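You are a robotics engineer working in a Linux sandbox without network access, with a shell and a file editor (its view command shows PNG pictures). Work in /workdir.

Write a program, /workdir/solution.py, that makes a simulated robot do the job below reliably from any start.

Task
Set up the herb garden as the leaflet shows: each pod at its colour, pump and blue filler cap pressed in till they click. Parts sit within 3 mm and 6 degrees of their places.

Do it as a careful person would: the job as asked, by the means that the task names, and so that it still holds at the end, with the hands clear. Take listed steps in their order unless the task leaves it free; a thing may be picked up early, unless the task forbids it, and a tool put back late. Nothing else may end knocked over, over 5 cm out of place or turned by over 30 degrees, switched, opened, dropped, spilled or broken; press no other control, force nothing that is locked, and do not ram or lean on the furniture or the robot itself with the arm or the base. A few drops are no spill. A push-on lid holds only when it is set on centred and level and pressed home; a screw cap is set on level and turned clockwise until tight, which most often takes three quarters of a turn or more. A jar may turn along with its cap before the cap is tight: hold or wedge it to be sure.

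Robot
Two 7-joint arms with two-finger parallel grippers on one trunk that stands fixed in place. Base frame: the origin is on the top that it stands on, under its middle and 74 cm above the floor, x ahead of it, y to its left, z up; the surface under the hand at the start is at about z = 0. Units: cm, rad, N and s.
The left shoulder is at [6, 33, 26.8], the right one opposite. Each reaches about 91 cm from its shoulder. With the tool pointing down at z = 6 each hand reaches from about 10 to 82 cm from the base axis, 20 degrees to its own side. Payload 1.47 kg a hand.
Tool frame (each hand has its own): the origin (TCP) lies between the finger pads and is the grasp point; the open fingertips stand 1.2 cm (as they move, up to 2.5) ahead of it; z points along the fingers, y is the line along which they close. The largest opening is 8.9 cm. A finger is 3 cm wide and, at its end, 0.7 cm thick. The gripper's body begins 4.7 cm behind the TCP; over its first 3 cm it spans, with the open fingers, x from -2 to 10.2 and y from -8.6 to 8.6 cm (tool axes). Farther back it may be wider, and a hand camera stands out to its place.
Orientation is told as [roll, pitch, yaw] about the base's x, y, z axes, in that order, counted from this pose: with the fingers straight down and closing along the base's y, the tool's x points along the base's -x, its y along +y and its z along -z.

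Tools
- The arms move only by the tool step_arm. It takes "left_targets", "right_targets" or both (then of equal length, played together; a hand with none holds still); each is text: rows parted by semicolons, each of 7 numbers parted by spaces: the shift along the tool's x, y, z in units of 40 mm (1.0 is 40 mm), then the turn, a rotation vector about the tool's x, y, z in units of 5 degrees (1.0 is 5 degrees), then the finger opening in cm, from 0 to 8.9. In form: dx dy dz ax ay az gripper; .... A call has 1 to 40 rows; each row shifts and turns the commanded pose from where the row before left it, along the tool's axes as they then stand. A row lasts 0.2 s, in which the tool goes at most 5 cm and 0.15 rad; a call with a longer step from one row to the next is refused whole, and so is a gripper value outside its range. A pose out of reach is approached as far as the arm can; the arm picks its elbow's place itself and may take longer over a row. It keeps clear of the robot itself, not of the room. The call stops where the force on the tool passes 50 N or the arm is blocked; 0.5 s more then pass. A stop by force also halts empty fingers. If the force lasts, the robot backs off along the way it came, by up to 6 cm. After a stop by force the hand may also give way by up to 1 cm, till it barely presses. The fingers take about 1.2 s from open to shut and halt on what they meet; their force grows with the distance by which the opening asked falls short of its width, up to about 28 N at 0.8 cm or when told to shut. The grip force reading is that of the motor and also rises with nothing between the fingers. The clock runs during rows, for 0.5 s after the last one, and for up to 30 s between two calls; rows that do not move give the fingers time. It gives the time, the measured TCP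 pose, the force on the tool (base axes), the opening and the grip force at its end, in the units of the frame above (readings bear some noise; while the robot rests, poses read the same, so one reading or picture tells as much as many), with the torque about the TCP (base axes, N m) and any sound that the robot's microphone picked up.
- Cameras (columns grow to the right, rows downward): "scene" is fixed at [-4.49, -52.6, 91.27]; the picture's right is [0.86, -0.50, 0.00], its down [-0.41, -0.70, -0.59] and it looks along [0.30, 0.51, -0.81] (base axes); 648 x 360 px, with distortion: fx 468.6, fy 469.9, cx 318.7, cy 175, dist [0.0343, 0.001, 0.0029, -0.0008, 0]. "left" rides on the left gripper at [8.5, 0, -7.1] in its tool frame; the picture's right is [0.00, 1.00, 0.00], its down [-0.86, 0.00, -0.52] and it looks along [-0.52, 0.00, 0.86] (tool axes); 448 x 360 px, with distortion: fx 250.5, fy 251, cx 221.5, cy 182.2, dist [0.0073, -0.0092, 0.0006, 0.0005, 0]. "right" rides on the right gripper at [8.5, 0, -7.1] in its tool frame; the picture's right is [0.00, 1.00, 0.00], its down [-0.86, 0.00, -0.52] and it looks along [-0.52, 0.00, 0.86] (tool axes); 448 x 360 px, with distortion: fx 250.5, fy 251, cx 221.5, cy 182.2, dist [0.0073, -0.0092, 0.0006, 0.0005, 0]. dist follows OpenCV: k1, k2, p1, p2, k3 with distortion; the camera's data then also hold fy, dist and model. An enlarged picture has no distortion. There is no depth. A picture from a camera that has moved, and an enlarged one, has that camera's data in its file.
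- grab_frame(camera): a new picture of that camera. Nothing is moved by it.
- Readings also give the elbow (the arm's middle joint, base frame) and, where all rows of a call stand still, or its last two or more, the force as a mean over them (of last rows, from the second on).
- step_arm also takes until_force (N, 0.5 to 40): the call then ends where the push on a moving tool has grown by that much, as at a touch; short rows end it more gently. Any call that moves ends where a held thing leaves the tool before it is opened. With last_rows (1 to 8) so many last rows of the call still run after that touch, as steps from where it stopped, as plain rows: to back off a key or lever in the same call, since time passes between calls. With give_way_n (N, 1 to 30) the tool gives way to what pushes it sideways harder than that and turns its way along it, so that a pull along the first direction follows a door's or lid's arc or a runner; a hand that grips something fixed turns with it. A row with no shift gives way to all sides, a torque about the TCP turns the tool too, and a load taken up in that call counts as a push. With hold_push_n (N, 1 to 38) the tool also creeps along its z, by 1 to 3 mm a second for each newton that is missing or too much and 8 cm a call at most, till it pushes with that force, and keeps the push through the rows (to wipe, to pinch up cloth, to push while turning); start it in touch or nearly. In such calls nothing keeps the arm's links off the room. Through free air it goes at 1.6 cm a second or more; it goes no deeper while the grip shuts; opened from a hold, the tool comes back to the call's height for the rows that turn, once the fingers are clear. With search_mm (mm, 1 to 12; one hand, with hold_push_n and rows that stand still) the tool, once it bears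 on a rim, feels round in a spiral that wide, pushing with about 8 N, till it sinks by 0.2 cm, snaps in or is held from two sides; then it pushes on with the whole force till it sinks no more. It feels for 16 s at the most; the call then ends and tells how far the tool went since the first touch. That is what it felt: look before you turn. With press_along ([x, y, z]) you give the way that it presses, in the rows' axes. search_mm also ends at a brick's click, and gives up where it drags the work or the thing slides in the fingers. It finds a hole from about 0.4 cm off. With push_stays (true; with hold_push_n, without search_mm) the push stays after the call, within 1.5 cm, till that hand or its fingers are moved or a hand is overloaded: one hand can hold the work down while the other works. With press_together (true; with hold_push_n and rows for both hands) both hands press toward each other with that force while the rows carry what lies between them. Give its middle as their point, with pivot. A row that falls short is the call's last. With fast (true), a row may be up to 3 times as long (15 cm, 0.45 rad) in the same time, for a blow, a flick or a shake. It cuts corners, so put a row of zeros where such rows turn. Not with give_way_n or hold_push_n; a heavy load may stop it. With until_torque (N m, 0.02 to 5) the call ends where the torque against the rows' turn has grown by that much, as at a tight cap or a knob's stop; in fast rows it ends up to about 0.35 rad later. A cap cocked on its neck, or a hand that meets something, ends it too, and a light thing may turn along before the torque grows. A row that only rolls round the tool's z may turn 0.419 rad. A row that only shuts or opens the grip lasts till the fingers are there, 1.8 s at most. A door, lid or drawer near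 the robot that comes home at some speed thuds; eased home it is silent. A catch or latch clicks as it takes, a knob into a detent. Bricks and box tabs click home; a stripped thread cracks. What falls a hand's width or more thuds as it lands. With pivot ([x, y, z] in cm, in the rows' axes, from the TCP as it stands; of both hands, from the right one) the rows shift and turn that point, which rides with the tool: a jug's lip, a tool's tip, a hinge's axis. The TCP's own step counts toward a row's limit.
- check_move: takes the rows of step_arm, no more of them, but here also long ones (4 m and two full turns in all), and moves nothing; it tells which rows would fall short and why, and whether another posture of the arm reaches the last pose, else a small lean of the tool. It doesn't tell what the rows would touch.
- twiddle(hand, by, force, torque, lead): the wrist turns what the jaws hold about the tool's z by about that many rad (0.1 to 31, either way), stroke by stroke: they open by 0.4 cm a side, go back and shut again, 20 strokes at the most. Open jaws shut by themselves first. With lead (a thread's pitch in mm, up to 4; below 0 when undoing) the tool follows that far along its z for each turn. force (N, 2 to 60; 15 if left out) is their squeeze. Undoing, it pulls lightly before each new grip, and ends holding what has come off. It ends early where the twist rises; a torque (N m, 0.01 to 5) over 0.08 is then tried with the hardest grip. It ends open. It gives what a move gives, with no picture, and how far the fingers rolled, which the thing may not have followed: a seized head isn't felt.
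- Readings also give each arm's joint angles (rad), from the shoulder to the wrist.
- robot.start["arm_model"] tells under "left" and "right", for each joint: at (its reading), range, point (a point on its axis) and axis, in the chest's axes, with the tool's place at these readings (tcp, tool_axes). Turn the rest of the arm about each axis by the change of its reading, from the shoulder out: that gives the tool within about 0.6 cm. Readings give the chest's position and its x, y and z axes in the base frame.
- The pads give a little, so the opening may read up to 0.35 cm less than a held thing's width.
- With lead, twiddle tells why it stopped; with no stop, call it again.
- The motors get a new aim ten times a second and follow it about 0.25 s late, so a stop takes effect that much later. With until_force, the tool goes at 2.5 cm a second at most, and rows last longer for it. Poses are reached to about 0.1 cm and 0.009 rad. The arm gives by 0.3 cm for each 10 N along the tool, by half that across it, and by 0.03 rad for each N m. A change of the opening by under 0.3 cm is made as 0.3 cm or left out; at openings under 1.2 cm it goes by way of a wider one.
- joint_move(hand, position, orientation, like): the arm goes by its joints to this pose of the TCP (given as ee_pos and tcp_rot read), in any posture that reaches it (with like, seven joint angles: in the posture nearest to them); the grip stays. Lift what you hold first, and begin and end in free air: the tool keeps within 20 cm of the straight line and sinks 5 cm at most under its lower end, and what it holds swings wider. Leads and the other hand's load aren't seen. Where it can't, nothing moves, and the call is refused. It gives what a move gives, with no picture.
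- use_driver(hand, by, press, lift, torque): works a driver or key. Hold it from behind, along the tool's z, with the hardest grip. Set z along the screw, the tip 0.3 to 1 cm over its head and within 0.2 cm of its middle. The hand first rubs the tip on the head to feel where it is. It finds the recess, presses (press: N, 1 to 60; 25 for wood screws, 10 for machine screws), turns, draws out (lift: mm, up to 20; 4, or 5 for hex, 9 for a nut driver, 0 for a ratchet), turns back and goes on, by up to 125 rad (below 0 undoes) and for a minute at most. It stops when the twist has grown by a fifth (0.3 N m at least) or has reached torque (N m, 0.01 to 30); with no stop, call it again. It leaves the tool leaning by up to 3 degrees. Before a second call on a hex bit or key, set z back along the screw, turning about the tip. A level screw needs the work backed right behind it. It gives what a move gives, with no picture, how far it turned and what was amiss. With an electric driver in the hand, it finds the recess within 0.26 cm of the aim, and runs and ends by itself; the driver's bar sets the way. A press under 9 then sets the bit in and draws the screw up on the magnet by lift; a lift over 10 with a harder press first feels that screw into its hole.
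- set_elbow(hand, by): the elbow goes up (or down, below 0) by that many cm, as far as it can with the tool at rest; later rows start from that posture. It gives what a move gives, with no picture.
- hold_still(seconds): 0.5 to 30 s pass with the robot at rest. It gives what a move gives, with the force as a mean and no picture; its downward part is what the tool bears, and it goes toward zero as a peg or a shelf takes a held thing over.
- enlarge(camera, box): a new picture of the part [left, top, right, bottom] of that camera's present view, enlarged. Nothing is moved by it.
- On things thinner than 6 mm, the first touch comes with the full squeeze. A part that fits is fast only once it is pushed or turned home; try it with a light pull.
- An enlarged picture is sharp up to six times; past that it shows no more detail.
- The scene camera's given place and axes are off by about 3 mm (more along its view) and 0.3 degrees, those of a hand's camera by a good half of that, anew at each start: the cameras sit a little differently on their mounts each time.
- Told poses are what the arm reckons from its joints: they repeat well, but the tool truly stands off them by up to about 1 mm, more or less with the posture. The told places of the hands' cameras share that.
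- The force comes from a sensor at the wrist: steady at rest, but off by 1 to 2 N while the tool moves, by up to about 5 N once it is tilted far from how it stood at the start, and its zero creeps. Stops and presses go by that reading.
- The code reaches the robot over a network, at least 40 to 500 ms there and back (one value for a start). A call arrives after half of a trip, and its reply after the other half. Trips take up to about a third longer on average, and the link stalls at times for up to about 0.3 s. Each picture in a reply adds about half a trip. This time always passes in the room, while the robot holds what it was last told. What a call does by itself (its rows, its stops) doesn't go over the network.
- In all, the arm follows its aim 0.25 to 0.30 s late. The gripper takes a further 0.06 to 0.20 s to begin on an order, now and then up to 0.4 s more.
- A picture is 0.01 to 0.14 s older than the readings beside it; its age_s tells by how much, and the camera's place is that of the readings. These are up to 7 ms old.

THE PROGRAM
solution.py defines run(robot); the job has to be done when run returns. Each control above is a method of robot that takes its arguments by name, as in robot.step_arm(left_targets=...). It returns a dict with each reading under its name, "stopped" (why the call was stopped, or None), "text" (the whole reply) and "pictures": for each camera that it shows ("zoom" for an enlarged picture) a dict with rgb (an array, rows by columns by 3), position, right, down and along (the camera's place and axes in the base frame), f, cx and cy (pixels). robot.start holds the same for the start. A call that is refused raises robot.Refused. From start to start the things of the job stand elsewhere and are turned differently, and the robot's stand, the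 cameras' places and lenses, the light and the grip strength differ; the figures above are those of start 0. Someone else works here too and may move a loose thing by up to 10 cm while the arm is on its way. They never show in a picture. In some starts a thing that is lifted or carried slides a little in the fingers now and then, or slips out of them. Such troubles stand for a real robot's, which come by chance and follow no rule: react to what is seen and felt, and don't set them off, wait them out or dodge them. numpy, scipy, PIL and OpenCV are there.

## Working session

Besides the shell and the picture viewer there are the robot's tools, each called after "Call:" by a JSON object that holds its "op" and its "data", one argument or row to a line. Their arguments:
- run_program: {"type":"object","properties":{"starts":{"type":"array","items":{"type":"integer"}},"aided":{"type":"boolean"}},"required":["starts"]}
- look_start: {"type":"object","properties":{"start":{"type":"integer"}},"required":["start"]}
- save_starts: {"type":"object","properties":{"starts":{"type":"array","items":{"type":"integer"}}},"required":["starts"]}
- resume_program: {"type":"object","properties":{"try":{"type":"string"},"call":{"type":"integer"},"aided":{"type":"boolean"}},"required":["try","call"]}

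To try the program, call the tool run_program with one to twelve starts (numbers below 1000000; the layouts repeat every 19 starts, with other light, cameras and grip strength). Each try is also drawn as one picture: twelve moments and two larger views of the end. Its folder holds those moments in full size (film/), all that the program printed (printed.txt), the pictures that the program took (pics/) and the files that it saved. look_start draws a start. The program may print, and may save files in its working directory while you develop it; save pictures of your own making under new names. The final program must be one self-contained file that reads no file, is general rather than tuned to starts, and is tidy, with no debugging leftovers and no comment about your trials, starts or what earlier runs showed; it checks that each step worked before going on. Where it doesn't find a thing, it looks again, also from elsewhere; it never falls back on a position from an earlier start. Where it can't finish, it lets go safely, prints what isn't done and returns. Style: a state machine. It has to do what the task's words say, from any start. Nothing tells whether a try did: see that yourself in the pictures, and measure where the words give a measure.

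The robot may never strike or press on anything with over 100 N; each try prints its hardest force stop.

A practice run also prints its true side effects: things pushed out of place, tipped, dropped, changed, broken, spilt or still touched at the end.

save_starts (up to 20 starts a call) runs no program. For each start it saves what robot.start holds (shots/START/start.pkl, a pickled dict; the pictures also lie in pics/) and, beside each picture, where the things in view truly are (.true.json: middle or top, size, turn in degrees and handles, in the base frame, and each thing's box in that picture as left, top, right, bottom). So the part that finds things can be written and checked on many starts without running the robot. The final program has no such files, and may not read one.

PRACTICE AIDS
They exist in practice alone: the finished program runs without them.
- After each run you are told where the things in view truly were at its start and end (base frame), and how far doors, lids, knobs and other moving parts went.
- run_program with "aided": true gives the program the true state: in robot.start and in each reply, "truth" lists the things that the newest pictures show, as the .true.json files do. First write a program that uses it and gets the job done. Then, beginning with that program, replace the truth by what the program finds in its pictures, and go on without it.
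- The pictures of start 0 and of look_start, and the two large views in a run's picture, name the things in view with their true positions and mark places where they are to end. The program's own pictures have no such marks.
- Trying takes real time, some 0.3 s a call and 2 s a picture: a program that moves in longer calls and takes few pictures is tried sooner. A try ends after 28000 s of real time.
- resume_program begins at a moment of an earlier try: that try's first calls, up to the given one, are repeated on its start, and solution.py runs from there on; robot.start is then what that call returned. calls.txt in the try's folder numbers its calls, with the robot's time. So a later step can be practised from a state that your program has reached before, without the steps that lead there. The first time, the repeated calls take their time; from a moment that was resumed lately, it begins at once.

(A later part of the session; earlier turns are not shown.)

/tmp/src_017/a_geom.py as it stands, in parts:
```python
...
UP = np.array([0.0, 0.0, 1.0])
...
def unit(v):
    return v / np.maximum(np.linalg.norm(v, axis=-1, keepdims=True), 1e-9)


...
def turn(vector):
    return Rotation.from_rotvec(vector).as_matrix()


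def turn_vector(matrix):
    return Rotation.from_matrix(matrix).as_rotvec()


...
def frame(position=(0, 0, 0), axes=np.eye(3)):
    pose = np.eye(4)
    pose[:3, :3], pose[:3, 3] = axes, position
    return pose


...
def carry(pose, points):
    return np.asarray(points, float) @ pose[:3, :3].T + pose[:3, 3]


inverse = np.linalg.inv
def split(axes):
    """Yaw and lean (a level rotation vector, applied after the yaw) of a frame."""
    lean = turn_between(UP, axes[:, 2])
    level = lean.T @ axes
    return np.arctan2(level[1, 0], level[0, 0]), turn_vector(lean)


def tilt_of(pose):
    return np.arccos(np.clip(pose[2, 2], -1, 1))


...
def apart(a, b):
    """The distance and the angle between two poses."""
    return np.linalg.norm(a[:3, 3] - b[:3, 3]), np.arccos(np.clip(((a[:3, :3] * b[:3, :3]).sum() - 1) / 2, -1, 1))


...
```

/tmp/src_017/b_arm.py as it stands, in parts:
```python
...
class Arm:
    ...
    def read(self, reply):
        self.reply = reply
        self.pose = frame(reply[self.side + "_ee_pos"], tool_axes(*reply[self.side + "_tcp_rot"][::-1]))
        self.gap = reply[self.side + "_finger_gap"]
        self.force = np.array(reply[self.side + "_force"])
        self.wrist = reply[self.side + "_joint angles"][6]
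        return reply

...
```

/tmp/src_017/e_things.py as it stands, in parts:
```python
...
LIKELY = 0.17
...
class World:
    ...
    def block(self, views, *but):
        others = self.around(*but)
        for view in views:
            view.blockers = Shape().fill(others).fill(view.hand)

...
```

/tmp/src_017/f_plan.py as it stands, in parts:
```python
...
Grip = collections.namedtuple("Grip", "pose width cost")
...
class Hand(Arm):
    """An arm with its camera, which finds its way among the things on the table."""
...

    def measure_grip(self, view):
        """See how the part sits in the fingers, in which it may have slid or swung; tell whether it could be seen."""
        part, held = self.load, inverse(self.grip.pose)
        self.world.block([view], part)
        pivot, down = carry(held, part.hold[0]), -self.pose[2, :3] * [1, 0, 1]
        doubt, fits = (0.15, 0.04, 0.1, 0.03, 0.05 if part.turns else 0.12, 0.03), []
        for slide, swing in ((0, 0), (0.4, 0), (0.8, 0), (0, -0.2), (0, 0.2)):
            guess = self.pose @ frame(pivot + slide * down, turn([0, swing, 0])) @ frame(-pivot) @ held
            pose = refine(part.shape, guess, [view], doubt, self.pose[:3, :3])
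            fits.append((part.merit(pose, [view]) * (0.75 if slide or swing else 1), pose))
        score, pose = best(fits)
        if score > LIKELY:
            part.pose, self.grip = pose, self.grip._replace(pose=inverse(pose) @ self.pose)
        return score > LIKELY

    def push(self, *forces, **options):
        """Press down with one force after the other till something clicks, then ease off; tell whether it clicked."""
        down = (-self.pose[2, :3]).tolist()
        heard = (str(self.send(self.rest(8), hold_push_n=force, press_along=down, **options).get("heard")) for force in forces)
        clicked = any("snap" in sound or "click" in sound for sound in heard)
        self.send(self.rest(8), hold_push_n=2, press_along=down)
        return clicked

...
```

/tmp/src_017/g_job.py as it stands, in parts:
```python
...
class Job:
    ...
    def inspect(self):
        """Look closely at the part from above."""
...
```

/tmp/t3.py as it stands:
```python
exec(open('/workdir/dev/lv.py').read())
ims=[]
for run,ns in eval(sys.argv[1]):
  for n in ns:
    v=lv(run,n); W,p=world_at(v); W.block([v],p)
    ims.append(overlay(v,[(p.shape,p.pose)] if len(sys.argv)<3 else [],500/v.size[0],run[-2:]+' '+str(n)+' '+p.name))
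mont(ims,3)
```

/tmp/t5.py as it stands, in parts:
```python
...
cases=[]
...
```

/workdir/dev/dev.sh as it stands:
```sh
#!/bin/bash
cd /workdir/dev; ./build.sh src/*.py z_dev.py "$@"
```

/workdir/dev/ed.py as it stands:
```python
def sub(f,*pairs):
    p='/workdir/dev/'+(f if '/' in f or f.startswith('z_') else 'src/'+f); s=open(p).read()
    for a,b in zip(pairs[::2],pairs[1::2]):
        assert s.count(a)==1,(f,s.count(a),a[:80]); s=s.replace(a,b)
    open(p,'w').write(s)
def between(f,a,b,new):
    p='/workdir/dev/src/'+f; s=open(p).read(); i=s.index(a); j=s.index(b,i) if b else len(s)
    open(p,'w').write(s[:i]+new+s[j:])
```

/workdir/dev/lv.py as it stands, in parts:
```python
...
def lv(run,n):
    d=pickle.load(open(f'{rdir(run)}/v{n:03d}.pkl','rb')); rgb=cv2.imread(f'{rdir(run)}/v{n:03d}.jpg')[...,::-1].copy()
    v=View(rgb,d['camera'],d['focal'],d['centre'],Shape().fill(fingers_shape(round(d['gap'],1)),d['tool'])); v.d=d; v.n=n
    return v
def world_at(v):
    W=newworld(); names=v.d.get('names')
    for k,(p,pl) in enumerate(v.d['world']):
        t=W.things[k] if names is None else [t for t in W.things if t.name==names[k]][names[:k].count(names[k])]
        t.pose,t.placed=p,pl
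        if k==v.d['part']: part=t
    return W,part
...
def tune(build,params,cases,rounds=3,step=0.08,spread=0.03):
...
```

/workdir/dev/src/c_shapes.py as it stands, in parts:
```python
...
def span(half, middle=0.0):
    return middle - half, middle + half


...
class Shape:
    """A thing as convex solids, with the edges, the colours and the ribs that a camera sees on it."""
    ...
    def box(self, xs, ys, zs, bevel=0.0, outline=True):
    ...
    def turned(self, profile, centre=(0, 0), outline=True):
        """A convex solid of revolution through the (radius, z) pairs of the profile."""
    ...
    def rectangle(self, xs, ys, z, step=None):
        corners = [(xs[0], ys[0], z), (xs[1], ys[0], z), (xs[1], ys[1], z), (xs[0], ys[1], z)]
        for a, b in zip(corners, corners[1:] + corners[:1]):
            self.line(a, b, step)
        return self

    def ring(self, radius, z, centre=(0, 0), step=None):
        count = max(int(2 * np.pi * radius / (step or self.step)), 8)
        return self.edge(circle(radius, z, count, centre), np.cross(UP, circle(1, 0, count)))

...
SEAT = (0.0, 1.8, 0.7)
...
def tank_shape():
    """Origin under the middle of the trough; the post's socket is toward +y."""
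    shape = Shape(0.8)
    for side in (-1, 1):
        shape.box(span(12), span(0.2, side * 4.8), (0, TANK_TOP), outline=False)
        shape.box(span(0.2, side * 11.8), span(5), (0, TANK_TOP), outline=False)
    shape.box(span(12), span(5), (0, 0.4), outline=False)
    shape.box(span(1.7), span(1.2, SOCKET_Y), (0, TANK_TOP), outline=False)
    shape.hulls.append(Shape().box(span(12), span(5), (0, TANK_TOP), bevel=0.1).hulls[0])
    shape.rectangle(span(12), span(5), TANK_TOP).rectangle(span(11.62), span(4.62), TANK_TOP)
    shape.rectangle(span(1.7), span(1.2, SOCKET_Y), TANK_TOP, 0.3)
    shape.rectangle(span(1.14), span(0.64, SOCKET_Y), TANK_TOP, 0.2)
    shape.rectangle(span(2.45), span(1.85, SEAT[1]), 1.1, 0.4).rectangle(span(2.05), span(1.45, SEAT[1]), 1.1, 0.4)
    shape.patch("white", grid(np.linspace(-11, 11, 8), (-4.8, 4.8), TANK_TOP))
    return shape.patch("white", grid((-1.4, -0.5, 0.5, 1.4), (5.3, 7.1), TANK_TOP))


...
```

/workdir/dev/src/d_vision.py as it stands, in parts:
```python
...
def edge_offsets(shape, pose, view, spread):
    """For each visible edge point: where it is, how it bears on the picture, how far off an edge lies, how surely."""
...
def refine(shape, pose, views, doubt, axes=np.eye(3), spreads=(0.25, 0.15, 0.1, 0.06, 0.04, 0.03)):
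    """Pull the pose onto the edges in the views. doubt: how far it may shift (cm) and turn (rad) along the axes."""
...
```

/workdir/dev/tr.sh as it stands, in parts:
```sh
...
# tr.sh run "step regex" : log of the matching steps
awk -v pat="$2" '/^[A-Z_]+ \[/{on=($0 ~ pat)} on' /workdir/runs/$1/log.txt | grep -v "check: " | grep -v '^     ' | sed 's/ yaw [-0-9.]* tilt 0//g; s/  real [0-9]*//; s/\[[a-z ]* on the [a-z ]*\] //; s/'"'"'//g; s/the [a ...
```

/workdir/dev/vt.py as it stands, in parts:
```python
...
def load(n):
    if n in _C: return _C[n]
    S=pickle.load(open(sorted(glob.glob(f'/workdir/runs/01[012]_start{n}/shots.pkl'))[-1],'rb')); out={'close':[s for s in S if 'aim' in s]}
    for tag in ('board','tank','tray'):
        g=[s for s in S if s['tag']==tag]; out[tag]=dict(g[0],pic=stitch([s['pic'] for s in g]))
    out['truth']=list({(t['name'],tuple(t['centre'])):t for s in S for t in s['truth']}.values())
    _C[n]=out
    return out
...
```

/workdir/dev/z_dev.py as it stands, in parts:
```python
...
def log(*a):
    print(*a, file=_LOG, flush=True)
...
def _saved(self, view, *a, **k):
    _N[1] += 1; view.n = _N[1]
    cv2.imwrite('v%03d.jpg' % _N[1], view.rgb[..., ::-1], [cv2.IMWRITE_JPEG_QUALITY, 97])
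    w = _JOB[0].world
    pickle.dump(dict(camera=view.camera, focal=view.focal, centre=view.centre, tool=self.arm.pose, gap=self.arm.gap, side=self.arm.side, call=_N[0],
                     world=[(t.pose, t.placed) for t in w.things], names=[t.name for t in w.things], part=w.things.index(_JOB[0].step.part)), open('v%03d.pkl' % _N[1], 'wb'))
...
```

```bash
cd /workdir/dev; python - <<'E'
exec(open('ed.py').read())
sub('z_dev.py',"side=self.arm.side, call=_N[0],","side=self.arm.side, call=_N[0], truth=_N[2] if len(_N) > 2 else None,")
sub('c_shapes.py','''    shape.box(span(12), span(5), (0, 0.4), outline=False)
''','''        shape.box(span(2.47), span(0.2, SEAT[1] + side * 1.67), (0, 1.4), outline=False)
        shape.box(span(0.2, side * 2.27), span(1.87, SEAT[1]), (0, 1.4), outline=False)
    shape.box(span(12), span(5), (0, 0.6), outline=False)
''','''    shape.rectangle(span(2.45), span(1.85, SEAT[1]), 1.1, 0.4).rectangle(span(2.05), span(1.45, SEAT[1]), 1.1, 0.4)
''','''    for z in (0.6, 1.4):
        shape.rectangle(span(2.47), span(1.87, SEAT[1]), z, 0.4).rectangle(span(2.07), span(1.47, SEAT[1]), z, 0.4)
''')
E
for r in 015_start0 015_start1 015_start3 017_start2 017_start23 017_start26 017_start28; do awk -v r=$r '/^[A-Z_]+ \[/{h=$1" "$2" "$3} /in hand/{l=$0} /\| part  TRUE/{sub(/.*\| part/,""); print r,h,l,$0}' /workdir/runs/$r/log.txt; done | sed 's/  */ /g; s/in hand //; s/_start/_/; s/ yaw [-0-9.]*//' | awk '{k=$3; if(c[k]++<14) print}' | sort -k3,3 | cut -c1-140
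```

```text
015_0 AIM [cone on v38 True merit 0.55 [ 0.07 -0.07 -0.05] [ 0.8 -0.4 -0. ] TRUE d[ 1.55 -0.05 0.02] tilt 1
015_0 AIM [cone on v43 True merit 0.68 [ 0.09 -0.05 -0.15] [ 0.4 -0.4 -0. ] TRUE d[ 0.77 1.29 -0.17] tilt 1
015_0 AIM [cone on v48 True merit 0.41 [ 0.13 0.03 -0.13] [-0.5 0.1 0.3] TRUE d[ 1.43 -0.19 -0.12] tilt 0
015_0 AIM [cone on v53 True merit 0.47 [-0.07 -0.09 -0.09] [ 1.1 -1.9 -0.2] TRUE d[ 1.28 -0.79 -0.14] tilt 1
015_1 AIM [cone on v38 True merit 0.45 [-0.1 -0.01 -0.11] [0.3 1.6 0.2] TRUE d[ 1.16 -1.03 -0.36] tilt 1
015_1 AIM [cone on v43 True merit 0.65 [-0.03 -0.05 -0.1 ] [ 0.6 -1. 0.3] TRUE d[-0.99 1.39 -0.1 ] tilt 1
015_1 AIM [cone on v48 True merit 0.63 [ 0.01 0.02 -0.04] [-0.3 -0.4 -0. ] TRUE d[-0.89 1.21 -0.06] tilt 1
015_1 AIM [cone on v53 True merit 0.54 [ 0.02 0.07 -0.19] [-1. -0.4 0.2] TRUE d[ 1.12 1.18 -0.18] tilt 1
015_3 AIM [cone on v51 True merit 0.68 [-0.04 0.04 -0.14] [-0.6 -1.3 0.1] TRUE d[ 0.99 -1.16 -0.26] tilt 1
015_3 AIM [cone on v56 True merit 0.69 [ 0.01 0.03 -0.13] [-0.5 -0.9 0.1] TRUE d[ 0.65 1.57 -0.16] tilt 1
015_3 AIM [cone on v61 True merit 0.54 [-0.01 0.08 -0.07] [-0.9 -1.6 0.1] TRUE d[ 1.26 -0.93 -0.19] tilt 1
015_3 AIM [cone on v66 True merit 0.73 [-0.04 -0.03 -0.1 ] [ 0.3 -1.2 0.4] TRUE d[ 0.9 1.31 -0.19] tilt 1
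017_2 AIM [cone on v51 True merit 0.45 [-0.07 0.01 -0.09] [-0.5 -1.6 0.1] TRUE d[ 0.76 -0.91 -0.16] tilt 1
017_2 AIM [cone on v56 True merit 0.57 [ 0.08 0.03 -0.15] [-0.4 -0.1 0. ] TRUE d[ 0.01 -1.6 -0.1 ] tilt 0
015_0 AIM [deck on v13 True merit 0.81 [ 0.18 -0.01 -0.13] [ 0.2 0.1 -0.1] TRUE d[ 1.19 -8.91 -0.11] tilt 0
015_1 AIM [deck on v13 True merit 0.78 [ 0.05 -0. 0.02] [ 0. -0.2 -0.2] TRUE d[-6.44 6.43 -0.04] tilt 0
015_3 AIM [deck on v21 True merit 0.73 [-0.03 0.01 -0.06] [-0.2 -0. 0.2] TRUE d[ 2.83 -8.61 0.04] tilt 0
015_3 AIM [deck on v26 True merit 0.84 [-0.06 -0. 0.03] [-0.1 0. -0.2] TRUE d[ 6.35 -6.09 0.03] tilt 0
017_2 AIM [deck on v25 True merit 0.78 [-0.14 0. 0.68] [ 0.1 -5. 0. ] TRUE d[-0.08 -9.36 0.06] tilt 5
017_2 ALIGN [deck on v26 True merit 0.89 [ 0.04 0.01 -0.02] [0.3 0.7 0.1] TRUE d[-0.04 0.06 0.04] tilt 0
017_23 AIM [deck on v20 True merit 0.71 [-0.06 0.01 0.06] [0.3 0. 0. ] TRUE d[ 8.73 -1.89 0.07] tilt 0
017_23 ALIGN [deck on v21 True merit 0.67 [ 0.03 0. -0.02] [0.3 0.3 0.1] TRUE d[-0.02 -0.02 0.05] tilt 0
017_26 AIM [deck on v19 True merit 0.75 [0.13 0.01 0.46] [-0.3 -0.3 -0.2] TRUE d[-8.86 -0.32 0.03] tilt 1
017_26 ALIGN [deck on v20 True merit 0.72 [ 0.02 -0.02 -0.03] [-0.1 0.3 -0.2] TRUE d[ 0.06 -0.09 0.05] tilt 0
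017_28 AIM [deck on v19 True merit 0.79 [ 0. 0.01 -0. ] [-0.2 -0.4 0. ] TRUE d[ 0.5 8.78 -0.01] tilt 0
017_28 ALIGN [deck on v20 True merit 0.90 [ 0.03 0.01 -0.05] [ 0.4 -0. 0.1] TRUE d[ 0.06 -0.01 0.09] tilt 0
015_0 AIM [dome on v58 True merit 0.45 [-0.05 -0.02 -0.01] [ 0.3 -2.7 0. ] TRUE d[ 1.36 0.03 -0.16] tilt 3
015_0 AIM [dome on v64 True merit 0.50 [-0.01 -0.02 0.04] [ 0.7 -1.1 -0.1] TRUE d[ 1.25 0.8 -0.12] tilt 3
015_0 AIM [dome on v69 True merit 0.41 [-0.05 -0.01 0.03] [-0.2 -1.3 0. ] TRUE d[-1.09 1.07 -0.11] tilt 0
015_0 AIM [dome on v74 True merit 0.41 [-0.07 -0.01 0.05] [-0.1 -2.5 -0.1] TRUE d[-1.2 1.11 -0.06] tilt 0
015_1 AIM [dome on v58 True merit 0.61 [ 0.06 0. -0.18] [ 0. -2.3 0. ] TRUE d[ 1.56 0.06 -0.04] tilt 0
015_1 AIM [dome on v63 True merit 0.52 [ 0.14 -0. -0.25] [ 0.1 -2.1 0. ] TRUE d[ 0.35 1.07 -0.11] tilt 3
015_1 AIM [dome on v68 True merit 0.55 [ 0. -0. -0.08] [ 0.2 -2.5 0.1] TRUE d[ 1.51 -0.24 -0.04] tilt 0
015_1 AIM [dome on v73 True merit 0.54 [-0.06 -0. 0.03] [-0.1 -2.6 0.1] TRUE d[ 1.69 -0.18 0.03] tilt 0
015_3 AIM [dome on v71 True merit 0.59 [ 0.01 -0.01 -0.08] [ 0.2 -2.1 -0. ] TRUE d[ 1.6 -0.16 0.09] tilt 0
015_3 AIM [dome on v76 True merit 0.43 [-0.06 -0. -0.06] [ 0.3 -1.8 -0.1] TRUE d[ 0.54 1.58 -0.01] tilt 1
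015_3 AIM [dome on v81 True merit 0.60 [ 0.04 0. -0.09] [ 0. -2.4 0.1] TRUE d[ 1.51 -0.42 0.03] tilt 0
015_3 AIM [dome on v86 True merit 0.58 [-0.05 -0. 0.04] [-0. -2.7 0.2] TRUE d[ 1.54 -0.14 -0.04] tilt 0
017_2 AIM [dome on v71 True merit 0.51 [ 0.08 0.01 -0.12] [-0.4 -0.7 -0.1] TRUE d[ 1.3 -0.62 -0.05] tilt 0
017_2 AIM [dome on v76 True merit 0.52 [-0.1 -0.02 -0.01] [ 0.5 -2.8 -0.3] TRUE d[ 1. 0.78 -0.09] tilt 6
015_0 AIM [green pod v18 True merit 0.75 [0.02 0.01 0.09] [-0.2 0.2 -0. ] TRUE d[ 0.89 1.32 -0.06] tilt 0
015_1 AIM [green pod v18 True merit 0.73 [-0.03 -0.03 0.06] [0.4 0.1 0. ] TRUE d[ 0.96 1.5 -0.05] tilt 0
015_3 AIM [green pod v31 True merit 0.75 [ 0.01 0.01 -0.05] [-0.2 0.7 0. ] TRUE d[-0.58 1.48 0.02] tilt 0
017_2 AIM [green pod v31 True merit 0.74 [ 0.04 0.01 -0. ] [-0.1 0.3 0. ] TRUE d[ 0.52 1.58 -0.02] tilt 0
017_23 AIM [green pod v26 True merit 0.72 [ 0.06 0.03 -0.01] [-0.4 0.2 0. ] TRUE d[ 0.25 1.61 -0.01] tilt 0
017_26 AIM [green pod v25 True merit 0.67 [ 0.02 -0.03 0.03] [ 0.5 0.4 -0. ] TRUE d[0.66 1.57 0.01] tilt 0
017_28 AIM [green pod v25 True merit 0.66 [ 0.05 0.01 -0.13] [-0.2 -0.1 0.1] TRUE d[-1.01 0.96 -0.1 ] tilt 0
015_0 AIM [hood on v91 True merit 0.71 [ 0.03 0.03 -0.22] [-1.1 -0.5 0.6] TRUE d[ 1.62 -0.07 -0.07] tilt 2
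015_1 AIM [hood on v90 True merit 0.75 [-0.07 0.01 0.04] [ 0.4 -0.3 0.3] TRUE d[-1.56 -0.78 -0.18] tilt 0
015_3 AIM [hood on v103 True merit 0.69 [-0.11 -0.01 0.1 ] [ 0.6 -0. 0.5] TRUE d[ 1.39 0.66 -0.08] tilt 0
015_3 AIM [hood on v105 True merit 0.69 [-0.01 -0. 0.01] [ 0. -0.1 -0. ] TRUE d[ 1.21 0.47 -0.21] tilt 0
015_3 AIM [hood on v107 True merit 0.72 [ 0. 0. -0.] [-0.1 -0.1 -0.1] TRUE d[ 1.31 0.6 -0.13] tilt 1
015_3 AIM [hood on v112 True merit 0.66 [-0.18 0.04 0.17] [-1.2 0.3 -0.7] TRUE d[-1.81 -1.29 -0.13] tilt 0
017_2 AIM [hood on v124 True merit 0.75 [-0.06 -0.01 0.11] [ 0.6 -0. 0.7] TRUE d[ 1.47 0.21 -0.1 ] tilt 0
017_2 ALIGN [hood on v125 True merit 0.27 [-0. -0.02 0.01] [0. 1. 0.] TRUE d[ 0.1 -0.15 -0.04] tilt 1
017_28 AIM [hood on v100 True merit 0.66 [-0.1 0. 0.09] [-0.4 -0.3 -0.7] TRUE d[ 1.59 0.22 -0.15] tilt 0
017_28 ALIGN [hood on v101 True merit 0.27 [-0.11 0.01 0.05] [ 0. -3.7 -0.2] TRUE d[-0.01 0.11 -0.1 ] tilt 1
015_0 AIM [post on v85 True merit 0.36 [ 0.15 0. -0.01] [-0.2 0.4 0.3] TRUE d[ 1.56 -0.05 -0.17] tilt 0
015_0 ALIGN [post on v86 True merit 0.34 [ 0.05 -0.04 -0.04] [0.4 0.4 0.4] TRUE d[ 0.01 0.02 -0.04] tilt 0
015_1 AIM [post on v84 True merit 0.36 [ 0.02 -0.02 -0.08] [0.3 0.3 0.1] TRUE d[-1.56 -0.83 -0.04] tilt 0
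015_1 ALIGN [post on v85 True merit 0.32 [ 0.02 0.02 -0. ] [-0.1 0.1 -0.1] TRUE d[-0.07 -0.15 -0.07] tilt 1
015_3 AIM [post on v97 True merit 0.52 [ 0.03 -0.03 -0.05] [0.2 0.3 0. ] TRUE d[-1.67 -0.95 -0.02] tilt 0
015_3 ALIGN [post on v98 True merit 0.40 [ 0.01 0.01 -0.04] [-0. -0.2 -0.3] TRUE d[-0.25 -0.2 0.17] tilt 0
017_2 AIM [post on v118 True merit 0.41 [ 0.19 0. -0.02] [ 0. 0.5 -0.2] TRUE d[ 1.51 0.41 -0.03] tilt 0
017_2 ALIGN [post on v119 True merit 0.23 [-0.42 0.11 0.75] [-0.9 -1.8 0. ] TRUE d[-0.15 -0.06 -0.8 ] tilt 1
017_23 AIM [post on v100 True merit 0.19 [-0.42 -0.03 0.02] [ 0.2 -1.5 0.1] TRUE d[-0.07 -2.19 -0.24] tilt 7
017_23 AIM [post on v103 True merit 0.18 [-0.34 0.02 -0.06] [-0.2 -1.2 -0.8] TRUE d[-0.01 -1.78 -0.42] tilt 8
017_23 AIM [post on v97 False merit 0.15 [0. 0. 0.] [0. 0. 0.] TRUE d[ 0.15 -1.72 0.02] tilt 0
017_23 ALIGN [post on v101 True merit 0.39 [0.59 0.06 0.27] [-0.3 4.7 -0.2] TRUE d[ 0.05 -0.42 -0.48] tilt 5
017_23 ALIGN [post on v104 True merit 0.49 [0.06 0.01 0.55] [0.6 3.2 1.4] TRUE d[-0.01 0.26 -1.07] tilt 7
017_23 ALIGN [post on v98 True merit 0.29 [ 1.47 0.05 -0.06] [-0.8 7.2 -1. ] TRUE d[ 0.06 -0.73 -0.15] tilt 0
015_0 AIM [pump on v7 True merit 0.45 [-0.02 -0. -0. ] [ 0.2 -0.2 -0. ] TRUE d[ 0.07 -1.63 -0. ] tilt 0
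015_0 ALIGN [pump on v8 True merit 0.42 [-0.09 -0.01 0.05] [-0.1 -0.5 -0. ] TRUE d[-0.01 0.09 0.06] tilt 0
015_0 AIM [purple pod v23 True merit 0.67 [ 0.03 -0.02 0.05] [0.2 0.3 0. ] TRUE d[ 1.23 0.81 -0.02] tilt 0
015_1 AIM [purple pod v23 True merit 0.63 [ 0. -0.01 0.04] [ 0.2 0.2 -0. ] TRUE d[ 0.27 1.58 -0.05] tilt 0
015_3 AIM [purple pod v36 True merit 0.76 [ 0.03 -0. 0.04] [0.1 0.3 0. ] TRUE d[ 0.39 1.57 -0.06] tilt 0
017_2 AIM [purple pod v36 True merit 0.75 [ 0.04 -0.02 -0.04] [ 0.4 -0.5 0. ] TRUE d[ 0.99 1.14 -0.21] tilt 0
017_23 AIM [purple pod v31 True merit 0.71 [0.02 0.01 0.02] [-0. 0. 0.] TRUE d[-0.82 1.35 -0.01] tilt 0
017_26 AIM [purple pod v30 True merit 0.60 [ 0.04 -0. 0.05] [0.1 0.4 0. ] TRUE d[-0.87 1.33 -0.07] tilt 0
017_28 AIM [purple pod v30 True merit 0.71 [ 0.04 -0.02 0.07] [0.3 0.1 0. ] TRUE d[ 0.94 1.12 -0.12] tilt 0
015_0 AIM [red pod v33 True merit 0.63 [ 0.02 -0.01 0.05] [0.2 0.2 0.1] TRUE d[ 1.49 0.68 -0.01] tilt 0
015_1 AIM [red pod v33 True merit 0.67 [ 0.05 -0.02 0.04] [0.4 0.8 0. ] TRUE d[ 0.99 1.43 -0.06] tilt 0
015_3 AIM [red pod v46 True merit 0.79 [ 0.01 -0.01 -0.06] [0.2 0.1 0.1] TRUE d[ 0.86 1.3 -0.13] tilt 0
017_2 AIM [red pod v46 True merit 0.66 [ 0.04 -0.03 0.02] [0.5 0.4 0.1] TRUE d[ 1.24 0.88 -0.07] tilt 0
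017_23 AIM [red pod v41 True merit 0.62 [ 0.01 0.01 -0. ] [-0.2 0.6 -0. ] TRUE d[ 0.67 -1.29 -0.03] tilt 0
017_26 AIM [red pod v40 True merit 0.76 [0.04 0. 0.06] [ 0. 0.5 -0.1] TRUE d[-0.1 1.46 -0.06] tilt 0
017_28 AIM [red pod v40 True merit 0.59 [0.06 0.01 0.01] [-0.1 0.3 -0. ] TRUE d[ 1.36 0.67 -0.13] tilt 0
015_0 AIM [yellow pod v28 True merit 0.56 [0.06 0.01 0.03] [-0.3 0.5 0. ] TRUE d[-1.31 0.91 -0.09] tilt 0
015_1 AIM [yellow pod v28 True merit 0.41 [-0. -0. 0.07] [ 0. 0.3 -0. ] TRUE d[-1.6 0.07 -0.05] tilt 0
015_3 AIM [yellow pod v41 True merit 0.49 [0.01 0.01 0.01] [-0.4 0.4 0.1] TRUE d[ 1.52 -0.24 -0.04] tilt 0
017_2 AIM [yellow pod v41 True merit 0.48 [0.11 0. 0.05] [-0. 0.7 0.1] TRUE d[-1.59 0.8 -0.06] tilt 0
017_23 AIM [yellow pod v36 True merit 0.65 [0.01 0. 0.05] [ 0. 0.2 -0. ] TRUE d[ 0.93 1.44 -0.06] tilt 0
017_26 AIM [yellow pod v35 True merit 0.62 [ 0.01 -0. 0.03] [0.1 0.5 0. ] TRUE d[ 1.24 1.04 -0.01] tilt 0
017_28 AIM [yellow pod v35 True merit 0.63 [0.04 0.04 0.03] [-0.5 0.2 0.1] TRUE d[-1.27 0.83 -0.07] tilt 0
```

```bash
cd /workdir/dev; python - <<'E'
exec(open('ed.py').read())
between('f_plan.py','    def measure_grip(','    def push(','''    def measure_grip(self, view):
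        """See how the part sits in the fingers, in which it may have slid or swung; tell whether it could be seen."""
        part, closing = self.load, self.pose[:3, 1]
        held = self.pose @ inverse(self.grip.pose)
        self.world.block([view], part)
        pivot, level = carry(held, part.hold[0]), unit(np.cross(UP, closing))
        axes = np.array([level, closing, np.cross(level, closing)]).T
        doubt, fits = (0.07, 0.04, 0.2, 0.03, 0.04 if part.turns else 0.1, 0.03), []
        for slide, swing in itertools.product((0, 0.4, 0.8, -0.4), (0, -0.5, 0.5)):
            guess = frame(pivot + slide * axes[:, 2], turn(closing * swing / part.radius)) @ frame(-pivot) @ held
            pose = refine(part.shape, guess, [view], doubt, axes)
            _, bearing, _, hits = edge_offsets(part.shape, pose, view, 0.05)
            telling = np.maximum(1 - (bearing @ closing) ** 2, 0.1)
            moved, swung = apart(pose @ frame(part.hold[0]), held @ frame(part.hold[0]))
            fits.append((hits @ telling / (telling.sum() + 2) * (1 - 0.15 * moved - 0.1 * swung * part.radius), pose))
        score, pose = best(fits)
        if score > LIKELY:
            part.pose, self.grip = pose, self.grip._replace(pose=inverse(pose) @ self.pose)
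        return score > LIKELY

''')
E
cat > /tmp/m1.py <<'E'
exec(open('/workdir/dev/lv.py').read())
import re
_b=best; last=[0]
def best(p):
    r=_b(p); last[0]=r[0]; return r
stat={}
for r in sorted(glob.glob('/workdir/runs/'+sys.argv[1])):
    run=r.split('/')[-1]
    for n,old in re.findall(r'in hand v(\d+) (.*)',open(r+'/log.txt').read()):
        v=lv(run,int(n)); W,p=world_at(v)
        h=Hand.__new__(Hand); h.world=W; h.pose=v.d['tool']; h.load=p; h.grip=Grip(inverse(p.pose)@h.pose,1,0); a=inverse(h.grip.pose)@frame(p.hold[0])
        h.measure_grip(v); b=inverse(h.grip.pose)@frame(p.hold[0]); d=b[:3,3]-a[:3,3]; w=np.degrees(turn_vector(b[:3,:3]@a[:3,:3].T))
        k=p.name.split()[-1]
        if np.linalg.norm(d)>.22 or np.linalg.norm(w)>3.5 or last[0]<.3: print(run[1:3],run[9:],n,k,'%.2f'%last[0],d,w.round(1),'| old',re.sub(r' +',' ',old[11:]))
        else: stat.setdefault(k,[]).append([last[0],*d,*w])
for k,a in stat.items(): print(k,len(a),np.mean(a,0),np.std(a,0))
E
OMP_NUM_THREADS=1 python /tmp/m1.py "01[57]_*"
```

```text
15 0 13 deck 0.79 [ 0.15  0.01 -0.17] [ 0.   0.1 -0. ] | old 0.81 [ 0.18 -0.01 -0.13] [ 0.2 0.1 -0.1]
15 0 91 hood 0.80 [ 0.04  0.   -0.26] [-0.8 -0.   0.8] | old 0.71 [ 0.03 0.03 -0.22] [-1.1 -0.5 0.6]
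15 1 38 cone 0.62 [ 0.12 -0.02 -0.32] [ 0.2 -1.5  0.2] | old 0.45 [-0.1 -0.01 -0.11] [0.3 1.6 0.2]
15 1 58 dome 0.60 [ 0.13 -0.05 -0.23] [ 0.5 -2.9  0.1] | old 0.61 [ 0.06 0. -0.18] [ 0. -2.3 0. ]
15 1 63 dome 0.48 [ 0.19 -0.02 -0.23] [ 0.  -3.1  0.2] | old 0.52 [ 0.14 -0. -0.25] [ 0.1 -2.1 0. ]
15 1 84 post 0.61 [ 0.2   0.   -0.24] [ 0.  -0.5  0.5] | old 0.36 [ 0.02 -0.02 -0.08] [0.3 0.3 0.1]
15 3 6 pump 0.71 [ 0.11 -0.05 -0.12] [-2.5  3.3 -0.9] | old 0.55 [ 0.14 -0.02 -0.24] [-1. 4. -0.3]
15 3 51 cone 0.66 [-0.33 -0.01  0.13] [-0.2  1.4  0. ] | old 0.68 [-0.04 0.04 -0.14] [-0.6 -1.3 0.1]
15 3 61 cone 0.57 [ 0.09  0.08 -0.16] [0.4 5.3 0.1] | old 0.54 [-0.01 0.08 -0.07] [-0.9 -1.6 0.1]
15 3 91 cap 0.74 [ 0.09 -0.   -0.1 ] [-0.3 -3.6 -0.3] | old 0.74 [-0.06 0. -0.07] [-0.4 -3.6 -0.2]
17 2 9 pump 0.49 [-0.13 -0.02 -0.14] [-0.4 -7.5 -0.1] | old  0.13 [0. 0. 0.] [0. 0. 0.]
17 2 14 pump 0.50 [-0.02  0.02  0.31] [0.1 0.2 0.2] | old 0.44 [0.19 0.02 0.19] [0.1 0.8 0.1]
17 2 25 deck 0.64 [ 0.03 -0.01  0.62] [ 0.2 -5.   0. ] | old 0.78 [-0.14 0. 0.68] [ 0.1 -5. 0. ]
17 2 51 cone 0.71 [-0.25 -0.03  0.1 ] [-0.6  1.2  0.2] | old 0.45 [-0.07 0.01 -0.09] [-0.5 -1.6 0.1]
17 2 56 cone 0.62 [ 0.15  0.02 -0.19] [-0.5 -0.7  0. ] | old 0.57 [ 0.08 0.03 -0.15] [-0.4 -0.1 0. ]
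17 2 76 dome 0.49 [-0.05 -0.03 -0.07] [ 0.9  4.3 -0.7] | old 0.52 [-0.1 -0.02 -0.01] [ 0.5 -2.8 -0.3]
17 2 91 cap 0.39 [-0.34  0.    0.71] [-0.9 39.8  0.3] | old 0.30 [-0.06 -0. -0.01] [-0.4 -2.8 -0.2]
17 2 92 cap 0.36 [ 0.04 -0.01  0.16] [ -0.3 -22.7  -0.2] | old 0.32 [-0. -0. 0.01] [-0.2 -0.2 -0.1]
17 2 94 cap 0.33 [-0.01  0.02  0.15] [  0.4 -19.8   0.3] | old 0.26 [-0.06 0. -0.02] [ 0.1 -11.3 0.1]
17 2 95 cap 0.35 [ 0.23 -0.03 -0.56] [ -0.5 -13.7  -0.3] | old 0.27 [-0.07 -0. -0.05] [-0.4 -2.8 -0.3]
17 2 99 cap 0.42 [-0.04 -0.08  0.48] [ 0.1 25.8 -0.2] | old 0.54 [ 0.75 -0.06 0.12] [-0.3 27.4 -0.1]
17 2 104 cap 0.41 [ 0.08  0.04 -0.01] [  0.8 -32.8   0.3] | old 0.41 [-0.13 0.05 0.04] [ 1. 3.9 -0. ]
17 2 105 cap 0.48 [ 0.04 -0.1   0.87] [ -1.8 -14.   -0.2] | old 0.41 [-0.07 0. 0.05] [ 0.9 -2.1 -0. ]
17 2 107 cap 0.42 [ 0.05 -0.    0.01] [  0.8 -19.5   0. ] | old 0.40 [ 0.04 -0. 0.06] [ 0.3 5.2 -0.1]
17 2 108 cap 0.47 [ 0.24 -0.01  1.21] [ -0.2 -21.9  -0.3] | old 0.50 [ 0.33 -0. 0.87] [-1.1 -1.9 0.2]
17 23 6 pump 0.54 [ 0.15 -0.01  0.12] [-0.2  6.2 -0.2] | old 0.19 [ 0.1 -0.01 0.03] [-0.4 -0.3 -0.3]
17 23 76 dome 0.52 [0.04 0.01 0.04] [-2.7  4.8 -0.7] | old 0.61 [0.16 0.05 0.05] [-2.4 4.9 -0.6]
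17 23 81 dome 0.50 [-0.02  0.01 -0.06] [-0.   5.1  0.1] | old 0.46 [ 0.1 -0.01 -0.09] [ 0.3 5.1 -0.1]
17 23 86 cap 0.50 [-0.12  0.01  0.02] [ 0.  34.9 -0.1] | old 0.31 [0.25 0.01 0.14] [0.5 0.4 0.2]
17 23 89 cap 0.40 [0.04 0.01 0.2 ] [ 0.1  7.2 -0.1] | old 0.32 [ 0.22 -0.01 0.12] [ 0. 5.9 -0. ]
17 23 100 post 0.54 [ 0.09  0.04 -0.46] [ 0.6 -7.7  0.8] | old 0.19 [-0.42 -0.03 0.02] [ 0.2 -1.5 0.1]
17 23 101 post 0.53 [-0.05 -0.03 -0.13] [-0.6 -4.8  0.5] | old 0.39 [0.59 0.06 0.27] [-0.3 4.7 -0.2]
17 23 103 post 0.49 [ 0.05 -0.01 -0.5 ] [-0.6 -8.1  0.6] | old 0.18 [-0.34 0.02 -0.06] [-0.2 -1.2 -0.8]
17 23 104 post 0.64 [-0.01  0.   -0.2 ] [-0.5 -5.3  0.8] | old 0.49 [0.06 0.01 0.55] [0.6 3.2 1.4]
17 23 105 post 0.40 [ 0.08 -0.07 -0.53] [-0.9 -7.  -1.1] | old  0.11 [0. 0. 0.] [0. 0. 0.]
17 26 6 pump 0.64 [-0.19 -0.    0.7 ] [-0.7  2.5 -0.2] | old 0.33 [-0.28 0.02 0.7 ] [-0.3 0.5 0.3]
17 26 9 pump 0.82 [ 0.12 -0.    0.22] [-0.   2.1 -0.3] | old 0.69 [ 0.18 -0. 0.28] [ 0.3 2.1 -0. ]
17 26 19 deck 0.72 [0.11 0.03 0.53] [-0.4 -0.5 -0.1] | old 0.75 [0.13 0.01 0.46] [-0.3 -0.3 -0.2]
17 26 45 cone 0.72 [-0.27 -0.03  0.18] [-0.7  1.5  0.1] | old 0.57 [-0.03 0.01 -0.1 ] [-0.2 -1.3 0.2]
17 26 60 cone 0.64 [ 0.19  0.02 -0.11] [-0.4  1.   0. ] | old 0.61 [ 0.12 0.03 -0.04] [-0.6 0.4 0. ]
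17 26 77 cone 0.79 [-0.2  -0.05  0.43] [-0.7 -4.8 -0.8] | old 0.78 [-0.14 -0.01 -0.09] [ 0.2 -3.1 0.1]
17 26 82 dome 0.48 [ 0.08 -0.   -0.21] [-0.3 -4.7  0.1] | old 0.49 [-0.06 0. -0.16] [-0.2 -3.9 -0.2]
17 26 92 dome 0.47 [-0.   -0.01  0.08] [ 0.2 -5.8 -0.1] | old 0.39 [-0.13 -0.01 0.05] [ 0.2 -4.8 0. ]
17 26 111 post 0.44 [ 0.12  0.07 -0.41] [ 1.4 -8.1  0.5] | old 0.18 [-0.46 -0.22 -0.1 ] [ 1.5 -2.2 -0.7]
17 26 112 post 0.56 [-0.06  0.08 -0.02] [ 0.4 -4.7  2.1] | old 0.41 [0.63 0.01 0.68] [0.3 6. 1.5]
17 26 114 post 0.39 [ 0.   -0.   -0.69] [-0.5 -8.2 -0.1] | old  0.15 [0. 0. 0.] [0. 0. 0.]
17 26 116 post 0.45 [ 0.07 -0.1  -0.51] [-2.4 -7.  -0.2] | old 0.19 [-0.18 0.11 -0.09] [-0.8 -0.8 0.8]
17 28 60 cone 0.65 [ 0.23  0.03 -0.09] [0.9 0.4 0.1] | old 0.50 [ 0.15 -0.07 -0.05] [1. 0.2 0. ]
17 28 65 dome 0.43 [-0.    0.03 -0.08] [ 0.6  6.2 -0.4] | old 0.42 [-0.11 -0. -0.08] [ 0.6 -4.1 -0. ]
pump 25 [ 0.73 -0.01 -0.   -0.01  0.04 -0.23 -0.05] [0.07 0.04 0.02 0.05 0.49 0.5  0.15]
pod 28 [ 0.69  0.02 -0.    0.01 -0.02  0.21  0.01] [0.02 0.02 0.02 0.05 0.3  0.4  0.05]
cone 21 [ 0.69  0.02  0.   -0.03  0.1  -1.06 -0.01] [0.05 0.07 0.02 0.07 0.62 0.69 0.2 ]
dome 20 [ 0.52  0.02  0.   -0.01 -0.04 -0.89  0.03] [0.05 0.05 0.02 0.08 0.28 2.25 0.12]
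cap 12 [ 0.71  0.   -0.02  0.   -0.05  0.28 -0.1 ] [0.14 0.04 0.03 0.06 0.71 1.41 0.19]
post 14 [ 0.59 -0.01 -0.01 -0.04 -0.23  0.18 -0.08] [0.06 0.07 0.02 0.07 0.43 0.37 0.56]
deck 9 [ 0.73  0.02 -0.01 -0.03 -0.06  0.05 -0.02] [0.07 0.05 0.02 0.05 0.3  0.3  0.11]
hood 10 [ 0.8  -0.03 -0.01  0.03 -0.04  0.26  0.  ] [0.03 0.05 0.03 0.07 0.6  0.51 0.49]
```

```bash
cd /workdir/dev; python - <<'E'
exec(open('ed.py').read())
sub('f_plan.py','''            fits.append((hits @ telling / (telling.sum() + 2) * (1 - 0.15 * moved - 0.1 * swung * part.radius), pose))
''','''            likelihood = (0.88 if slide or swing else 1) - 0.1 * moved - 0.1 * swung * part.radius
            fits.append((likelihood * (hits @ telling) / (telling.sum() + 2), pose))
''')
E
sed -i 's/^        if np.linalg.norm(d)>.22/        if k=="cap" and run=="017_start2": continue\n&/' /tmp/m1.py
OMP_NUM_THREADS=1 python /tmp/m1.py "01[57]_*" | cut -c1-70; sed -i 's/500\/v.size/400\/v.size/; s/mont(ims,3)/mont(ims,4)/' /tmp/t3.py; python /tmp/t3.py "[('015_start3',(51,61)),('017_start26',(77,92)),('017_start2',(9,76,125)),('017_start28',(101,))]"
```

```text
15 0 91 hood 0.79 [ 0.02  0.01 -0.23] [-1.2 -0.5  0.7] | old 0.71 [ 0.
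15 1 38 cone 0.63 [ 0.08 -0.02 -0.29] [ 0.1 -1.3  0.2] | old 0.45 [-0.
15 1 58 dome 0.59 [ 0.1  -0.05 -0.19] [ 0.4 -1.7  0.1] | old 0.61 [ 0.
15 1 63 dome 0.42 [ 0.19 -0.02 -0.23] [ 0.  -3.1  0.2] | old 0.52 [ 0.
17 2 14 pump 0.51 [-0.02  0.02  0.31] [0.1 0.2 0.2] | old 0.44 [0.19 0
17 2 25 deck 0.65 [ 0.07 -0.02  0.57] [ 0.2 -4.8  0.2] | old 0.78 [-0.
17 2 56 cone 0.63 [ 0.15  0.02 -0.19] [-0.5 -0.7  0. ] | old 0.57 [ 0.
17 2 76 dome 0.43 [-0.05 -0.03 -0.07] [ 0.9  4.3 -0.7] | old 0.52 [-0.
17 23 6 pump 0.48 [ 0.15 -0.01  0.12] [-0.2  6.2 -0.2] | old 0.19 [ 0.
17 23 76 dome 0.53 [0.04 0.01 0.04] [-2.7  4.8 -0.7] | old 0.61 [0.16 
17 23 81 dome 0.50 [-0.02  0.01 -0.06] [-0.   5.1  0.1] | old 0.46 [ 0
17 23 86 cap 0.43 [-0.12  0.01  0.02] [ 0.  34.9 -0.1] | old 0.31 [0.2
17 23 89 cap 0.41 [-0.04  0.01  0.24] [-0.1  3.5 -0.1] | old 0.32 [ 0.
17 23 100 post 0.48 [ 0.09  0.04 -0.46] [ 0.6 -7.7  0.8] | old 0.19 [-
17 23 101 post 0.46 [-0.05 -0.03 -0.13] [-0.6 -4.8  0.5] | old 0.39 [0
17 23 103 post 0.44 [ 0.05 -0.01 -0.5 ] [-0.6 -8.1  0.6] | old 0.18 [-
17 23 104 post 0.56 [-0.01  0.   -0.2 ] [-0.5 -5.3  0.8] | old 0.49 [0
17 26 6 pump 0.63 [-0.17 -0.01  0.67] [-0.6  1.   0.1] | old 0.33 [-0.
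17 26 9 pump 0.83 [ 0.15 -0.01  0.2 ] [ 0.   2.2 -0.2] | old 0.69 [ 0.
17 26 19 deck 0.74 [0.09 0.03 0.55] [-0.4 -0.5 -0.1] | old 0.75 [0.13 
17 26 92 dome 0.47 [ 0.01 -0.    0.06] [ 0.2 -4.6 -0. ] | old 0.39 [-0
17 26 97 dome 0.42 [-0.04  0.    0.05] [-0.1 -5.3 -0. ] | old 0.37 [-0
17 26 111 post 0.39 [ 0.12  0.07 -0.41] [ 1.4 -8.1  0.5] | old 0.18 [-
17 26 112 post 0.49 [-0.06  0.08 -0.02] [ 0.4 -4.7  2.1] | old 0.41 [0
17 26 114 post 0.35 [ 0.   -0.   -0.69] [-0.5 -8.2 -0.1] | old  0.15 [
17 26 115 post 0.55 [-0.03  0.03 -0.28] [ 0.9 -1.4  0. ] | old 0.35 [-
17 26 116 post 0.40 [ 0.07 -0.1  -0.51] [-2.4 -7.  -0.2] | old 0.19 [-
17 28 65 dome 0.41 [-0.03  0.03 -0.09] [ 0.3 -4.1  0.1] | old 0.42 [-0
17 28 101 hood 0.79 [0.04 0.02 0.05] [ 0.2 -3.7 -0.3] | old 0.27 [-0.1
pump 27 [ 0.71 -0.01 -0.01 -0.01 -0.04 -0.26 -0.06] [0.09 0.03 0.02 0.
deck 10 [ 0.73  0.02 -0.   -0.03  0.09  0.02 -0.02] [0.06 0.05 0.02 0.
pod 28 [ 0.69  0.   -0.    0.03 -0.02  0.21  0.01] [0.02 0.02 0.02 0.0
cone 28 [ 0.68  0.07  0.   -0.08  0.01 -1.14 -0.01] [0.06 0.03 0.03 0.
dome 20 [ 0.51  0.02  0.   -0.03 -0.02 -1.66 -0.03] [0.05 0.04 0.02 0.
cap 12 [ 0.73 -0.01 -0.01  0.01 -0.13 -0.52 -0.06] [0.13 0.03 0.02 0.0
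post 15 [ 0.58  0.   -0.01 -0.04 -0.16  0.23  0.17] [0.08 0.02 0.02 0.
hood 9 [ 0.8  -0.03 -0.01  0.04 -0.09  0.   -0.01] [0.03 0.05 0.02 0.0
```

View /tmp/a.png

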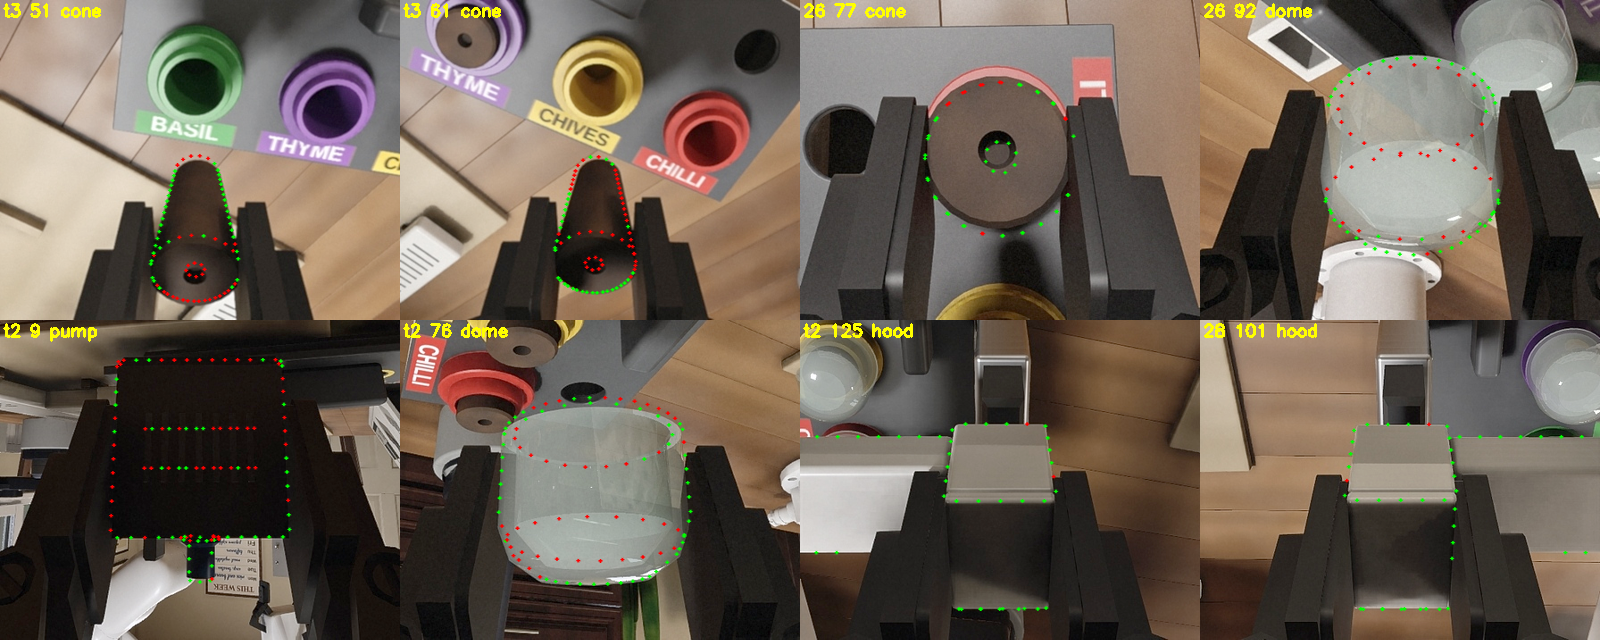

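```bash
cd /workdir/dev; cat > /tmp/t6.py <<'E'
exec(open('/workdir/dev/lv.py').read())
import re
def cone(r0=0.75,r1=1.16,h=4.6,ri=0.24,rt=1.16):
    return Shape().turned([(r0, 0), (r1, h)]).ring(ri, h).ring(rt, h)
def dome(r=1.97,z1=1.8,r2=1.67,r3=1.15,h=3.0,ra=1.74,rb=1.8,zb=2.27):
    return Shape(clear=True).turned([(r, 0), (r, z1), (r2, 2.5), (r3, h-.1), (0.3, h)]).ring(ra, 0, step=0.5).ring(rb, zb, step=0.5)
name=sys.argv[1]; cases=[]
for r in sorted(glob.glob('/workdir/runs/01[57]_*')):
    run=r.split('/')[-1]; s=open(r+'/log.txt').read()
    for n in re.findall(r'confirm v(\d+) %s True'%name,s)[::2]:
        V=[lv(run,int(n)-1),lv(run,int(n))]; W,p=world_at(V[1]); W.block(V,p)
        if tilt_of(p.pose)<.05: cases.append((p.pose,V,(0.3,0.3,0.3,0.001,0.001,0.001),np.eye(3)))
    for n in re.findall(r'in hand v(\d+) ',s):
        v=lv(run,int(n)); W,p=world_at(v); W.block([v],p)
        if p.name==name and int(n)%2: cases.append((p.pose,[v],(0.1,0.1,0.1,0.02,0.02,0.001),np.eye(3)))
import inspect
f=globals()[name]
tune(f,{k:p.default for k,p in inspect.signature(f).parameters.items()},cases,3,0.08,0.03)
E
export OMP_NUM_THREADS=1; python /tmp/t6.py cone & python /tmp/t6.py dome; wait
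```

```text
dome 21 0.473->0.513 {'r': 1.97, 'z1': 1.9, 'r2': 1.75, 'r3': 1.19, 'h': 3.0, 'ra': 1.74, 'rb': 1.88, 'zb': 2.19}
cone 29 0.614->0.719 {'r0': 0.81, 'r1': 1.2, 'h': 4.38, 'ri': 0.3, 'rt': 1.18}
```

```bash
cd /workdir; python - <<'E'
import json,glob
S={}
for f in sorted(glob.glob(f'/workdir/shots/*/pics/*.true.json')):
    d=json.load(open(f)); L=d if isinstance(d,list) else d.get('things',d)
    for t in L:
        if not t['tilt']: S.setdefault(t['name'],(t['size'],t.get('foot_top_z')))
print({k:v for k,v in S.items() if any(w in k for w in('cone','dome','pump','cap','post','hood','deck'))})
E
```

```text
{'garden deck': ([24.0, 10.0, 3.5], [1.0, 4.5]), 'seeded peat cone': ([2.4, 2.4, 4.6], [0.8, 5.4]), 'sprouting dome': ([4.0, 4.0, 3.0], [0.8, 3.8]), 'lamp post': ([2.8, 1.8, 14.4], [0.8, 15.2]), 'grow lamp hood': ([20.0, 11.0, 2.9], [1.5, 4.4]), 'garden pump': ([4.0, 2.8, 5.2], [0.8, 6.0]), 'blue filler cap': ([2.8, 2.8, 2.0], [0.0, 2.0])}
```

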